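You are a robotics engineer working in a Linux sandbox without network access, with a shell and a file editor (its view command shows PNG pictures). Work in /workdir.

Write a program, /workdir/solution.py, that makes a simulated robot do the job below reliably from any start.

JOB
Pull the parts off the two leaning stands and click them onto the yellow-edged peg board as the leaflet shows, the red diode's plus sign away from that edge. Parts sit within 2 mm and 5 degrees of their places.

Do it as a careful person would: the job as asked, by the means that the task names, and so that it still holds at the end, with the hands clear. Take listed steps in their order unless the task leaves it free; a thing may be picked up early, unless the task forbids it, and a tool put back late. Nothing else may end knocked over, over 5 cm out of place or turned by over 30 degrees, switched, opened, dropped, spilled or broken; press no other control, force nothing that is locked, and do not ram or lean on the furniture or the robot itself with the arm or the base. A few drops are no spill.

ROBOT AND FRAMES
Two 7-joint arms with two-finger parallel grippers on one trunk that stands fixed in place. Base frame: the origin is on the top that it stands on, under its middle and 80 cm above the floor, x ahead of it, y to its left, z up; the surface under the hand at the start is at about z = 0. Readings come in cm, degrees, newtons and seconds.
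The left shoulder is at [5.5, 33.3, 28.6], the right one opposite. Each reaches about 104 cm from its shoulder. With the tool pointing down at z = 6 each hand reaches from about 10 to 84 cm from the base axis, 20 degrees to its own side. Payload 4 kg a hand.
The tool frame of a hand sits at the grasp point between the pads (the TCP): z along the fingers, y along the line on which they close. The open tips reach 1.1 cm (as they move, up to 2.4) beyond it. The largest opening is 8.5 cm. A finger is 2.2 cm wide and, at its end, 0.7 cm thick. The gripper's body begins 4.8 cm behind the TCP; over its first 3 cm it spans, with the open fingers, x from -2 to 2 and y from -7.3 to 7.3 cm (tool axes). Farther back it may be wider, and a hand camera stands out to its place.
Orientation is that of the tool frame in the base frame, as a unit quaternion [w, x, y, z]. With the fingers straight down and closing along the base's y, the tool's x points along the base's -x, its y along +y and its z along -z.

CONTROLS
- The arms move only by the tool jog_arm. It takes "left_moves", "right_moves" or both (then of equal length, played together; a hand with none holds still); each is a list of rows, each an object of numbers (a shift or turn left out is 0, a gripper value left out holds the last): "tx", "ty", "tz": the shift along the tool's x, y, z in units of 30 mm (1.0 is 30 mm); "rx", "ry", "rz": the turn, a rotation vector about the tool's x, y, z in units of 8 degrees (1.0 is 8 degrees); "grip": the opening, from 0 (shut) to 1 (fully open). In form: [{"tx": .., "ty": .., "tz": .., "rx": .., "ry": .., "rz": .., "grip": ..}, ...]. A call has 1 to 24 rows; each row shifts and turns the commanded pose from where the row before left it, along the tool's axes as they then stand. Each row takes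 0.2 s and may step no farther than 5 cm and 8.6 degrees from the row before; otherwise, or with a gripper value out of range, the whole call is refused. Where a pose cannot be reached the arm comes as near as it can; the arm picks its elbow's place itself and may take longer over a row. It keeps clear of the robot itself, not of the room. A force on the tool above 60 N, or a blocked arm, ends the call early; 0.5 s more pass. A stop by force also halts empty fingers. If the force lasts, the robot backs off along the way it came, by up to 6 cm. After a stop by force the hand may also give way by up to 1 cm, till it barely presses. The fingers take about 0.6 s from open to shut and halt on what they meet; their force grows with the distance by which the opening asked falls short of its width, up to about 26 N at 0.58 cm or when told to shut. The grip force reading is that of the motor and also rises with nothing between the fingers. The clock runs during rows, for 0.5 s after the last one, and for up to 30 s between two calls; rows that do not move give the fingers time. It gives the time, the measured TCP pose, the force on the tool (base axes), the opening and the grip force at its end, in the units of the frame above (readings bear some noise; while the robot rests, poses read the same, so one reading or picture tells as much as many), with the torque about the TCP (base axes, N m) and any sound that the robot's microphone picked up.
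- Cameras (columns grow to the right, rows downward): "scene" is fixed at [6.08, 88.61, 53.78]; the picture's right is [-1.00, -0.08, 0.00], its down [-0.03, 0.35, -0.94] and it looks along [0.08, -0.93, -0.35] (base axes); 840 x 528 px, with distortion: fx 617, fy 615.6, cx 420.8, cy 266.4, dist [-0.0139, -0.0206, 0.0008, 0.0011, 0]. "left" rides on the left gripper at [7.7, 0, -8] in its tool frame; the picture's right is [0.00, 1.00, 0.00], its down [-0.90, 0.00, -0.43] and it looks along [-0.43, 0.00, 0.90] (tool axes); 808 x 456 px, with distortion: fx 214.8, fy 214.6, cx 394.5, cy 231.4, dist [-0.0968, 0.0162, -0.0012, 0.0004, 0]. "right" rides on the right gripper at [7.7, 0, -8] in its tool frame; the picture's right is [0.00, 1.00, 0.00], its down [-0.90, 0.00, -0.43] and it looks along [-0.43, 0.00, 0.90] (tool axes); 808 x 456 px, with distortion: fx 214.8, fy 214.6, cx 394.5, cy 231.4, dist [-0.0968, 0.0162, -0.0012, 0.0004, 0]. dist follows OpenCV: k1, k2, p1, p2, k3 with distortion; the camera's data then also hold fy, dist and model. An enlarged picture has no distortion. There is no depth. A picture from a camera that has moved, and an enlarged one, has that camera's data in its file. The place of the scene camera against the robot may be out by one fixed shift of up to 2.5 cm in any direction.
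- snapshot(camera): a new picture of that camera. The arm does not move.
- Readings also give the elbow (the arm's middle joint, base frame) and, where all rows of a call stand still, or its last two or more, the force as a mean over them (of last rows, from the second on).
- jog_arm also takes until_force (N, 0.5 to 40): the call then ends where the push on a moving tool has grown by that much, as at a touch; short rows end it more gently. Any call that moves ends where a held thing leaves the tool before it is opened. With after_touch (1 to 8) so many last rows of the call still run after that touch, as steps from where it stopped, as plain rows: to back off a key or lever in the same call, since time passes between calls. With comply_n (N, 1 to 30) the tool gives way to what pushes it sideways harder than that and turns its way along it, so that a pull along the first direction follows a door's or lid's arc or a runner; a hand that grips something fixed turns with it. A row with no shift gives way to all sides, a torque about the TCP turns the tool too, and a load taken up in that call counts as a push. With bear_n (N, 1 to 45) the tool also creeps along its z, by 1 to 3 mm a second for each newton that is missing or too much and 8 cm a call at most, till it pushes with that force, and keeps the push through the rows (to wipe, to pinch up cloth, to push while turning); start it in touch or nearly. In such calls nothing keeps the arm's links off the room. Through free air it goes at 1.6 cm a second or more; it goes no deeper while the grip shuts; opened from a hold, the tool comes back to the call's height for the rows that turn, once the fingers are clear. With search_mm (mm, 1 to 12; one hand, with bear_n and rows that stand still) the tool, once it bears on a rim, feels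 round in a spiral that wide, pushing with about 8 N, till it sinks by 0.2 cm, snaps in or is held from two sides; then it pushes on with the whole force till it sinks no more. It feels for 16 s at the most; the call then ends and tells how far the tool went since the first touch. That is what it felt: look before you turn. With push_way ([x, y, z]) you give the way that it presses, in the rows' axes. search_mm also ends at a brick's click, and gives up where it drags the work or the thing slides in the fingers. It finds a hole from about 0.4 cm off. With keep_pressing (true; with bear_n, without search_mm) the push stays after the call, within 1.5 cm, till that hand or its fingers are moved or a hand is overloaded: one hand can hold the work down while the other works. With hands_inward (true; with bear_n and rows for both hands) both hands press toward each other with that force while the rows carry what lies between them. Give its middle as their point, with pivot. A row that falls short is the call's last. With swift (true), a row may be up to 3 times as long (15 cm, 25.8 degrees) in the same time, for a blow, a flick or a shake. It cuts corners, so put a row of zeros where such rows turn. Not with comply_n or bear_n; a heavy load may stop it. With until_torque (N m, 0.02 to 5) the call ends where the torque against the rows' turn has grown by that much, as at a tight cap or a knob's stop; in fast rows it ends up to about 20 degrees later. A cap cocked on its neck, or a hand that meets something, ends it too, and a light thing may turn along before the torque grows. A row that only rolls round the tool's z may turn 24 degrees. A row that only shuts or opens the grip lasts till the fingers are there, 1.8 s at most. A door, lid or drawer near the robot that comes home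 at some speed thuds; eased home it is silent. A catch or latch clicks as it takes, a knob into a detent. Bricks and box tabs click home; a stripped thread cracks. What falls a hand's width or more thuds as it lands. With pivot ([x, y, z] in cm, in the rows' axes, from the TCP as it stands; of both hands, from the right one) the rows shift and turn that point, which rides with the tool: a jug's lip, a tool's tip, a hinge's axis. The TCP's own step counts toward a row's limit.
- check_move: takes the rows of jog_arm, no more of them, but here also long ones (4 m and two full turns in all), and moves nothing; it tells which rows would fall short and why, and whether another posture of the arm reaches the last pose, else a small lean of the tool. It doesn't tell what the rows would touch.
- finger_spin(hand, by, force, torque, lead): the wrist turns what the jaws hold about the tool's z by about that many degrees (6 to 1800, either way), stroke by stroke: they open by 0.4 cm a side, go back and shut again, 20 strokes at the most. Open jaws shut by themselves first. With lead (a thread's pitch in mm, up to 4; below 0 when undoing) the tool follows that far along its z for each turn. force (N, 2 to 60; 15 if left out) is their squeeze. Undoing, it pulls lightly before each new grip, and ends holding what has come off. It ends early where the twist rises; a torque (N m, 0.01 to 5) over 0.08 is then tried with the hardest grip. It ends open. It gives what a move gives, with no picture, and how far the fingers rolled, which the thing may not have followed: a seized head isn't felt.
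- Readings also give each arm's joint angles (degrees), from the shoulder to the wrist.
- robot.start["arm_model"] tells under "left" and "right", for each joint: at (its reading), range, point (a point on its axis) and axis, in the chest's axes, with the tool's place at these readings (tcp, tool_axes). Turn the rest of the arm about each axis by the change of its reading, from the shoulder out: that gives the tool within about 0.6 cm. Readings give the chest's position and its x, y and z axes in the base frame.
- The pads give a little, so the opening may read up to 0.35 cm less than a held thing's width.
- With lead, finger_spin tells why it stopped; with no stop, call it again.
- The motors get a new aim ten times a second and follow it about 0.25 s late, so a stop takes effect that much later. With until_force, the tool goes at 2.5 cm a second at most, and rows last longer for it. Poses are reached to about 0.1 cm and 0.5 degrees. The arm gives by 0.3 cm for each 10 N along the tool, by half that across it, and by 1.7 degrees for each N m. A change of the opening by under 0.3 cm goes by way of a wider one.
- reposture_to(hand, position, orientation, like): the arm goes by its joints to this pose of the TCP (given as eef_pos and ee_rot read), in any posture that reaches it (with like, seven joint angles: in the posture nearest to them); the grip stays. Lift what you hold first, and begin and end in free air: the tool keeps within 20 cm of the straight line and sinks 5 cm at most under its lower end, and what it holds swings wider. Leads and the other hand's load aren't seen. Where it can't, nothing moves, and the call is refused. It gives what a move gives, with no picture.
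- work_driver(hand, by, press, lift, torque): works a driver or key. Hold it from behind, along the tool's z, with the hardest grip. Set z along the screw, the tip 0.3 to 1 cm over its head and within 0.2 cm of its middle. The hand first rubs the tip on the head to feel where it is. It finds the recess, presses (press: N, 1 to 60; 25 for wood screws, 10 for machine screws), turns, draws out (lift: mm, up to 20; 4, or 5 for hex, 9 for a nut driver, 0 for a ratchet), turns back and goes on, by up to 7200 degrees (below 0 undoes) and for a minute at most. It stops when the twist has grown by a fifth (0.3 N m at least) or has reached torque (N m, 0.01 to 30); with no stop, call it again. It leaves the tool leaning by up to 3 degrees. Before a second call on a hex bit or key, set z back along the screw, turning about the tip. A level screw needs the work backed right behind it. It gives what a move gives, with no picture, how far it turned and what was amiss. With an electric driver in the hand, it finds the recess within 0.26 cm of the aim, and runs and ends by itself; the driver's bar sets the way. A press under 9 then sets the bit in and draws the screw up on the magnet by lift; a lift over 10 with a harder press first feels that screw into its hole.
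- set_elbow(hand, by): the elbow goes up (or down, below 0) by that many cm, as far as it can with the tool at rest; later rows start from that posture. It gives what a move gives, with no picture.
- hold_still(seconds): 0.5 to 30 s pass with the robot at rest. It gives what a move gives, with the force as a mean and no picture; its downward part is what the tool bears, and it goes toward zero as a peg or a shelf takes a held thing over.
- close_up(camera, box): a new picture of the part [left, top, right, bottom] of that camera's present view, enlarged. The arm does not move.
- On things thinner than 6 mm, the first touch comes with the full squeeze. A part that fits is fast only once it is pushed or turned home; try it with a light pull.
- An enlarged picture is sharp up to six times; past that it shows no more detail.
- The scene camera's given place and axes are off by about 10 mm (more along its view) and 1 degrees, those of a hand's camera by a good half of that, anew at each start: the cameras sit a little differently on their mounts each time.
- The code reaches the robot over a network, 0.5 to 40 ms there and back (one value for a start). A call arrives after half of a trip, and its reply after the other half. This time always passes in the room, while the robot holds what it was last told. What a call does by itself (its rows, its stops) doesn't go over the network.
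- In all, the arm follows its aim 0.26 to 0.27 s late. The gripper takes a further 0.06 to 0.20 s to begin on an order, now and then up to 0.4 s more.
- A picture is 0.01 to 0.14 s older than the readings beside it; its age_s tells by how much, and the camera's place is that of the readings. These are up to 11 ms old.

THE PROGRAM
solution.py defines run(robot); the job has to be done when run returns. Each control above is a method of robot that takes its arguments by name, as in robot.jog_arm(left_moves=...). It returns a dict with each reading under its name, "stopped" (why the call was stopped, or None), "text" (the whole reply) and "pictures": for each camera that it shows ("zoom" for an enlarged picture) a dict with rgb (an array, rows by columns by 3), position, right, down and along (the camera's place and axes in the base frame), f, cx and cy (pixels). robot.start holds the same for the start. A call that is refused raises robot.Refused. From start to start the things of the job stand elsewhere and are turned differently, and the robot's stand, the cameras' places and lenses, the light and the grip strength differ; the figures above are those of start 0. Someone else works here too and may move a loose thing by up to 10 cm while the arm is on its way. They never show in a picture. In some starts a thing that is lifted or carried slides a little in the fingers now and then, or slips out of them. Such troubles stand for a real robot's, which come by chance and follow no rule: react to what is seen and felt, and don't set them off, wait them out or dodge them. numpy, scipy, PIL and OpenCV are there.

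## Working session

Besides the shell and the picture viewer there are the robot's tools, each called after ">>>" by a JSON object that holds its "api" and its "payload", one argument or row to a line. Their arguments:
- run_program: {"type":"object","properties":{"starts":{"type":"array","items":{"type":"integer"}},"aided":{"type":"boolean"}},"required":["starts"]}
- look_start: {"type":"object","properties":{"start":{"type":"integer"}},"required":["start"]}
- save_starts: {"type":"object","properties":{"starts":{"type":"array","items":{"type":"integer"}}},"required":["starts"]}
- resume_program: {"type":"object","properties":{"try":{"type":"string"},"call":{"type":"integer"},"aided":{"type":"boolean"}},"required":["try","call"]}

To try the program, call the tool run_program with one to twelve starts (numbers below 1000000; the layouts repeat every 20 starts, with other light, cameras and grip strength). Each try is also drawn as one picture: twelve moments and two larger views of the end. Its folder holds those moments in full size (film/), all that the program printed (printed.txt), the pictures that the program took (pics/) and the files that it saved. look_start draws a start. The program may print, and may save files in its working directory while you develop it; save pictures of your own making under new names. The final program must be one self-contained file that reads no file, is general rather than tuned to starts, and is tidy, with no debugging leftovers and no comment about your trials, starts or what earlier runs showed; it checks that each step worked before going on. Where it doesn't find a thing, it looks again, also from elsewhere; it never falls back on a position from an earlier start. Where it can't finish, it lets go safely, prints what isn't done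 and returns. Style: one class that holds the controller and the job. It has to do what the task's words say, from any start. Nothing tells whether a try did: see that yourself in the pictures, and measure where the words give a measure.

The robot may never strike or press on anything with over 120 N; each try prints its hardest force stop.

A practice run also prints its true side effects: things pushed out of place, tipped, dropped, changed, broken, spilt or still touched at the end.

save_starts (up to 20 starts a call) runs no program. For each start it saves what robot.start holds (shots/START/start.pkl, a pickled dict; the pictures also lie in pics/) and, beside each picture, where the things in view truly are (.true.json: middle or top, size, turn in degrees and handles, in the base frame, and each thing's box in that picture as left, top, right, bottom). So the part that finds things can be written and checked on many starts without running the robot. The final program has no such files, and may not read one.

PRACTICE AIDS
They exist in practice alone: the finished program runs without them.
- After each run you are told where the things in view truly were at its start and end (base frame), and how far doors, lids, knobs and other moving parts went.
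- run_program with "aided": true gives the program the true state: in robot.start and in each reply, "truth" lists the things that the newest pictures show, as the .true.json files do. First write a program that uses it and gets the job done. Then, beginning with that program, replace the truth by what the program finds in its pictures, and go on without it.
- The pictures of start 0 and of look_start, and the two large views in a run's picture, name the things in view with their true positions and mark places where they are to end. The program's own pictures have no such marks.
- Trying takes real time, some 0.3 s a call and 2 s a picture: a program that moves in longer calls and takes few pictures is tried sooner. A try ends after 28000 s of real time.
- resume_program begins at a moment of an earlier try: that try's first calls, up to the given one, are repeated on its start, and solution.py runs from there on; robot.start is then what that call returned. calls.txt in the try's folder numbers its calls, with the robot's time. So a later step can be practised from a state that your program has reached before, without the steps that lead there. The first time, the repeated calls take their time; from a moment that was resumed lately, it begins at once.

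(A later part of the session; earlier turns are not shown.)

>>> {"api": "run_program", "payload": {
  "starts": [54,55,56,57,58,59],
  "aided": true
}}

```text
start 54: the program ran to its end; ended at 1083 s after 461 calls; force stops 0; side effects: none; picture: runs/029_start54/film.png
truly, at the start (base frame, cm): yellow-edged peg board middle [30.9, 30.8, 0.8], turned -90.0 degrees; supply block middle [21.2, 56.3, 5.4], turned -90.0 degrees; fuse card middle [21.6, 46.5, 4.8], turned 0.0 degrees; sounder card middle [32.7, 57.6, 13.5], turned 0.0 degrees; resistor card middle [32.6, 52.0, 13.5], turned 0.0 degrees; long link middle [26.9, 16.9, 6.5], turned -6.0 degrees; medium link middle [35.6, 16.0, 13.4], turned -6.0 degrees; diode card middle [32.6, 46.4, 13.5], turned 0.0 degrees; long link middle [26.3, 11.4, 6.5], turned -6.0 degrees; medium link middle [35.0, 10.4, 13.4], turned -6.0 degrees; medium link middle [23.5, 6.0, 4.8], turned -6.0 degrees; medium link middle [34.5, 4.9, 13.4], turned -6.0 degrees; short link middle [27.1, 49.2, 9.1], turned 0.0 degrees; short link middle [29.0, 5.4, 9.1], turned -6.0 degrees; link stand middle [29.9, 11.0, 7.8], turned -96.0 degrees; power lead middle [30.5, 0.0, 1.0]
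truly, at the end (base frame, cm): yellow-edged peg board middle [30.9, 30.8, 0.8], turned -90.0 degrees; supply block middle [27.1, 23.5, 2.8], turned -29.0 degrees; fuse card middle [21.6, 46.5, 4.8], turned 0.0 degrees; sounder card middle [32.7, 57.6, 13.5], turned 0.0 degrees; resistor card middle [32.6, 52.0, 13.5], turned 0.0 degrees; long link middle [26.9, 16.9, 6.5], turned -6.0 degrees; medium link middle [35.6, 16.0, 13.4], turned -6.0 degrees; diode card middle [32.6, 46.4, 13.5], turned 0.0 degrees; long link middle [26.3, 11.4, 6.5], turned -6.0 degrees; medium link middle [35.0, 10.4, 13.4], turned -6.0 degrees; medium link middle [23.5, 6.0, 4.8], turned -6.0 degrees; medium link middle [34.5, 4.9, 13.4], turned -6.0 degrees; short link middle [27.1, 49.2, 9.1], turned 0.0 degrees; short link middle [29.0, 5.4, 9.1], turned -6.0 degrees; link stand middle [29.9, 11.0, 7.8], turned -96.0 degrees; module stand middle [27.5, 52.0, 7.8], turned -90.0 degrees
truly, parts that move: fan turns from 0 (shut) to 360 (open) degrees: -0 at the start, -0 to -0 on the way, -0 at the end; slide switch slides from 0 (shut) to 6 (open) mm: 0 at the start, 0 to 0 on the way, 0 at the end
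Stopped: the supply could not be put on (no supply can be brought to its seat). Not on the board: supply, fuse, sounder, resistor, long link, medium link, medium link, long link, diode, medium link, medium link, short link, short link.

start 55: the program ran to its end; ended at 699 s after 384 calls; force stops 0; side effects: none; picture: runs/029_start55/film.png
truly, at the start (base frame, cm): yellow-edged peg board middle [22.5, 31.3, 0.8], turned -90.0 degrees; supply block middle [19.6, 55.7, 5.4], turned -95.0 degrees; fuse card middle [19.2, 45.9, 4.8], turned -5.0 degrees; sounder card middle [31.2, 56.1, 13.5], turned -5.0 degrees; resistor card middle [30.7, 50.5, 13.5], turned -5.0 degrees; long link middle [26.1, 15.1, 6.5], turned 8.0 degrees; medium link middle [34.8, 16.3, 13.4], turned 8.0 degrees; diode card middle [30.2, 44.9, 13.5], turned -5.0 degrees; long link middle [26.9, 9.5, 6.5], turned 8.0 degrees; medium link middle [35.6, 10.7, 13.4], turned 8.0 degrees; medium link middle [25.5, 3.7, 4.8], turned 8.0 degrees; medium link middle [36.4, 5.2, 13.4], turned 8.0 degrees; short link middle [25.0, 48.2, 9.1], turned -5.0 degrees; short link middle [30.9, 4.4, 9.1], turned 8.0 degrees; red diode module middle [54.3, -11.4, 15.3], turned 180.0 degrees; link stand middle [30.5, 10.0, 7.8], turned -82.0 degrees
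truly, at the end (base frame, cm): yellow-edged peg board middle [22.5, 31.3, 0.8], turned -90.0 degrees; supply block middle [17.2, 38.3, 2.5], turned -90.0 degrees; fuse card middle [37.3, 37.3, 0.5], turned -121.0 degrees; sounder card middle [31.2, 56.1, 13.5], turned -5.0 degrees; resistor card middle [30.7, 50.5, 13.5], turned -5.0 degrees; long link middle [26.1, 15.1, 6.5], turned 8.0 degrees; medium link middle [34.8, 16.3, 13.4], turned 8.0 degrees; diode card middle [30.2, 44.9, 13.5], turned -5.0 degrees; long link middle [26.9, 9.5, 6.5], turned 8.0 degrees; medium link middle [35.6, 10.7, 13.4], turned 8.0 degrees; medium link middle [25.5, 3.7, 4.8], turned 8.0 degrees; medium link middle [36.4, 5.2, 13.4], turned 8.0 degrees; short link middle [25.0, 48.2, 9.1], turned -5.0 degrees; short link middle [30.9, 4.4, 9.1], turned 8.0 degrees; fan middle [23.5, 75.6, 4.0], turned to -0.0 degrees (shut 0.0, open 360.0); three-stud link middle [20.7, 67.2, 1.6], turned -90.0 degrees
truly, parts that move: fan turns from 0 (shut) to 360 (open) degrees: -0 at the start, -0 to -0 on the way, -0 at the end; speed knob turns from 0 (shut) to 180 (open) degrees: -0 at the start, -0 to -0 on the way, -0 at the end; slide switch slides from 0 (shut) to 6 (open) mm: 0 at the start, 0 to 0 on the way, 0 at the end
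Stopped: it found no way there; nothing moved. Not on the board: fuse, sounder, resistor, long link, medium link, medium link, long link, diode, medium link, medium link, short link, short link.

start 56: the program ran to its end; ended at 2677 s after 1531 calls; force stops 0; side effects: none; picture: runs/029_start56/film.png
truly, at the start (base frame, cm): yellow-edged peg board middle [34.7, 7.4, 0.8], turned -92.0 degrees; supply block middle [21.8, 33.3, 5.4], turned -94.0 degrees; fuse card middle [21.7, 23.5, 4.8], turned -4.0 degrees; sounder card middle [33.4, 34.0, 13.5], turned -4.0 degrees; resistor card middle [33.0, 28.4, 13.5], turned -4.0 degrees; long link middle [34.0, -8.2, 6.5], turned 0.0 degrees; medium link middle [42.8, -8.2, 13.4], turned 0.0 degrees; diode card middle [32.7, 22.8, 13.5], turned -4.0 degrees; long link middle [34.0, -13.8, 6.5], turned 0.0 degrees; medium link middle [42.8, -13.8, 13.4], turned 0.0 degrees; medium link middle [31.8, -19.4, 4.8], turned 0.0 degrees; medium link middle [42.8, -19.4, 13.4], turned 0.0 degrees; short link middle [27.4, 25.9, 9.1], turned -4.0 degrees; short link middle [37.3, -19.4, 9.1], turned 0.0 degrees; link stand middle [37.7, -13.8, 7.8], turned -90.0 degrees; module stand middle [27.9, 28.7, 7.8], turned -94.0 degrees
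truly, at the end (base frame, cm): yellow-edged peg board middle [35.0, 7.1, 0.8], turned -93.0 degrees; supply block middle [30.1, 14.3, 2.5], turned -93.0 degrees; fuse card middle [26.8, 4.6, 1.7], turned -92.0 degrees; sounder card middle [35.2, 4.2, 1.8], turned -3.0 degrees; resistor card middle [29.3, -1.1, 1.8], turned -3.0 degrees; long link middle [38.4, 12.5, 2.4], turned 177.0 degrees; medium link middle [40.8, 4.0, 2.4], turned 177.0 degrees; diode card middle [34.9, -1.4, 2.5], turned 177.0 degrees; long link middle [43.7, 6.6, 1.7], turned 87.0 degrees; medium link middle [29.6, 4.5, 2.4], turned 178.0 degrees; medium link middle [27.1, 10.2, 2.4], turned 87.0 degrees; medium link middle [40.5, -1.6, 1.7], turned -2.0 degrees; short link middle [26.6, 0.4, 2.4], turned 87.0 degrees; short link middle [43.4, -0.4, 2.4], turned -93.0 degrees; battery block middle [27.9, 63.2, 1.6], turned -90.0 degrees; fan switch module middle [25.1, 59.0, 1.6], turned -90.0 degrees
truly, parts that move: fan turns from 0 (shut) to 360 (open) degrees: -0 at the start, -0 to -0 on the way, -0 at the end; fan switch slides from 0 (shut) to 6 (open) mm: 0 at the start, 0 to 0 on the way, 0 at the end

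start 57: the program ran to its end; ended at 893 s after 368 calls; force stops 0; side effects: none; picture: runs/029_start57/film.png
truly, at the start (base frame, cm): yellow-edged peg board middle [30.5, 5.0, 0.8], turned -92.0 degrees; supply block middle [20.0, 29.8, 5.4], turned -84.0 degrees; fuse card middle [21.5, 20.1, 4.8], turned 6.0 degrees; sounder card middle [31.3, 32.4, 13.5], turned 6.0 degrees; resistor card middle [31.9, 26.8, 13.5], turned 6.0 degrees; long link middle [32.5, -10.2, 6.5], turned 3.0 degrees; medium link middle [41.3, -9.7, 13.4], turned 3.0 degrees; diode card middle [32.5, 21.2, 13.5], turned 6.0 degrees; long link middle [32.8, -15.8, 6.5], turned 3.0 degrees; medium link middle [41.6, -15.3, 13.4], turned 3.0 degrees; medium link middle [30.9, -21.5, 4.8], turned 3.0 degrees; medium link middle [41.9, -20.9, 13.4], turned 3.0 degrees; short link middle [26.7, 23.4, 9.1], turned 6.0 degrees; short link middle [36.4, -21.2, 9.1], turned 3.0 degrees; module stand middle [26.8, 26.3, 7.8], turned -84.0 degrees; link stand middle [36.5, -15.6, 7.8], turned -87.0 degrees
truly, at the end (base frame, cm): yellow-edged peg board middle [30.5, 5.0, 0.8], turned -92.0 degrees; supply block middle [12.5, -3.8, 1.3], turned -30.0 degrees; fuse card middle [21.5, 20.0, 4.8], turned 6.0 degrees; sounder card middle [31.3, 32.4, 13.5], turned 6.0 degrees; resistor card middle [31.8, 26.8, 13.5], turned 6.0 degrees; long link middle [32.5, -10.2, 6.5], turned 3.0 degrees; medium link middle [41.3, -9.7, 13.4], turned 3.0 degrees; diode card middle [32.5, 21.2, 13.5], turned 6.0 degrees; long link middle [32.8, -15.8, 6.5], turned 3.0 degrees; medium link middle [41.6, -15.3, 13.4], turned 3.0 degrees; medium link middle [30.9, -21.5, 4.8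], turned 3.0 degrees; medium link middle [41.9, -20.9, 13.4], turned 3.0 degrees; short link middle [26.7, 23.4, 9.1], turned 6.0 degrees; short link middle [36.4, -21.2, 9.1], turned 3.0 degrees; battery block middle [27.9, 63.2, 1.6], turned -90.0 degrees; fan switch module middle [25.1, 59.0, 1.6], turned -90.0 degrees
truly, parts that move: fan switch slides from 0 (shut) to 6 (open) mm: 0 at the start, 0 to 0 on the way, 0 at the end
Stopped: the supply is nowhere to be seen. Not on the board: supply, fuse, sounder, resistor, long link, medium link, medium link, long link, diode, medium link, medium link, short link, short link.

start 58: the program ran to its end; ended at 968 s after 383 calls; force stops 0; side effects: none; picture: runs/029_start58/film.png
truly, at the start (base frame, cm): yellow-edged peg board middle [32.1, 5.4, 0.8], turned -93.0 degrees; supply block middle [24.4, 31.8, 5.4], turned -97.0 degrees; fuse card middle [23.7, 22.1, 4.8], turned -7.0 degrees; sounder card middle [35.9, 31.9, 13.5], turned -7.0 degrees; resistor card middle [35.2, 26.3, 13.5], turned -7.0 degrees; long link middle [27.4, -9.5, 6.5], turned 5.0 degrees; medium link middle [36.2, -8.8, 13.4], turned 5.0 degrees; diode card middle [34.6, 20.7, 13.5], turned -7.0 degrees; long link middle [27.8, -15.1, 6.5], turned 5.0 degrees; medium link middle [36.6, -14.3, 13.4], turned 5.0 degrees; medium link middle [26.1, -20.8, 4.8], turned 5.0 degrees; medium link middle [37.1, -19.9, 13.4], turned 5.0 degrees; short link middle [29.5, 24.2, 9.1], turned -7.0 degrees; short link middle [31.6, -20.4, 9.1], turned 5.0 degrees; link stand middle [31.5, -14.8, 7.8], turned -85.0 degrees; two-stud link middle [55.5, -22.4, 0.5], turned 180.0 degrees
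truly, at the end (base frame, cm): yellow-edged peg board middle [32.1, 5.4, 0.8], turned -93.0 degrees; supply block middle [14.4, -6.7, 1.3], turned 0.0 degrees; fuse card middle [23.7, 22.1, 4.8], turned -7.0 degrees; sounder card middle [35.9, 31.9, 13.5], turned -7.0 degrees; resistor card middle [35.2, 26.3, 13.5], turned -7.0 degrees; long link middle [27.4, -9.5, 6.5], turned 5.0 degrees; medium link middle [36.2, -8.8, 13.4], turned 5.0 degrees; diode card middle [34.6, 20.7, 13.5], turned -7.0 degrees; long link middle [27.8, -15.1, 6.5], turned 5.0 degrees; medium link middle [36.6, -14.3, 13.4], turned 5.0 degrees; medium link middle [26.1, -20.8, 4.8], turned 5.0 degrees; medium link middle [37.1, -19.9, 13.4], turned 5.0 degrees; short link middle [29.5, 24.2, 9.1], turned -7.0 degrees; short link middle [31.6, -20.4, 9.1], turned 5.0 degrees; fan switch middle [25.1, 59.3, 2.4], slid to 0.0 (shut 0.0, open 0.6); battery block middle [27.9, 63.2, 1.6], turned -90.0 degrees
truly, parts that move: fan switch slides from 0 (shut) to 6 (open) mm: 0 at the start, 0 to 0 on the way, 0 at the end
Stopped: the supply is nowhere to be seen. Not on the board: supply, fuse, sounder, resistor, long link, medium link, medium link, long link, diode, medium link, medium link, short link, short link.

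start 59: the program ran to its end; ended at 1082 s after 783 calls; force stops 0; side effects: none; picture: runs/029_start59/film.png
truly, at the start (base frame, cm): yellow-edged peg board middle [32.5, 6.3, 0.8], turned -90.0 degrees; supply block middle [26.1, 30.4, 5.4], turned -90.0 degrees; fuse card middle [26.6, 20.6, 4.8], turned 0.0 degrees; sounder card middle [37.6, 31.7, 13.5], turned 0.0 degrees; resistor card middle [37.6, 26.1, 13.5], turned 0.0 degrees; long link middle [18.3, -7.7, 6.5], turned -1.0 degrees; medium link middle [27.1, -7.8, 13.4], turned -1.0 degrees; diode card middle [37.6, 20.5, 13.5], turned 0.0 degrees; long link middle [18.2, -13.3, 6.5], turned -1.0 degrees; medium link middle [27.1, -13.4, 13.4], turned -1.0 degrees; medium link middle [16.0, -18.9, 4.8], turned -1.0 degrees; medium link middle [27.0, -19.0, 13.4], turned -1.0 degrees; short link middle [32.1, 23.4, 9.1], turned 0.0 degrees; short link middle [21.5, -19.0, 9.1], turned -1.0 degrees; link stand middle [21.9, -13.4, 7.8], turned -91.0 degrees; leaflet middle [61.2, 6.3, 13.3], turned -89.0 degrees
truly, at the end (base frame, cm): yellow-edged peg board middle [32.5, 6.3, 0.8], turned -90.0 degrees; supply block middle [27.2, 13.3, 2.5], turned -90.0 degrees; fuse card middle [24.4, 3.5, 1.7], turned -90.0 degrees; sounder card middle [37.7, -39.8, 2.1], turned 163.0 degrees; resistor card middle [37.6, 26.2, 13.5], turned 0.0 degrees; long link middle [18.3, -7.7, 6.5], turned -1.0 degrees; medium link middle [27.1, -7.8, 13.4], turned -1.0 degrees; diode card middle [37.6, 20.6, 13.5], turned 0.0 degrees; long link middle [18.2, -13.3, 6.5], turned -1.0 degrees; medium link middle [27.1, -13.4, 13.4], turned -1.0 degrees; medium link middle [16.0, -18.9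, 4.8], turned -1.0 degrees; medium link middle [27.0, -19.0, 13.4], turned -1.0 degrees; short link middle [32.1, 23.4, 9.1], turned 0.0 degrees; short link middle [21.5, -19.0, 9.1], turned -1.0 degrees; fan switch middle [25.1, 59.3, 2.4], slid to 0.0 (shut 0.0, open 0.6); battery block middle [27.9, 63.2, 1.6], turned -90.0 degrees
truly, parts that move: fan switch slides from 0 (shut) to 6 (open) mm: 0 at the start, 0 to 0 on the way, 0 at the end; fan turns from 0 (shut) to 360 (open) degrees: -0 at the start, -0 to -0 on the way, -0 at the end
Stopped: the sounder could not be put on (it found no way there; nothing moved). Not on the board: sounder, resistor, long link, medium link, medium link, long link, diode, medium link, medium link, short link, short link.
```

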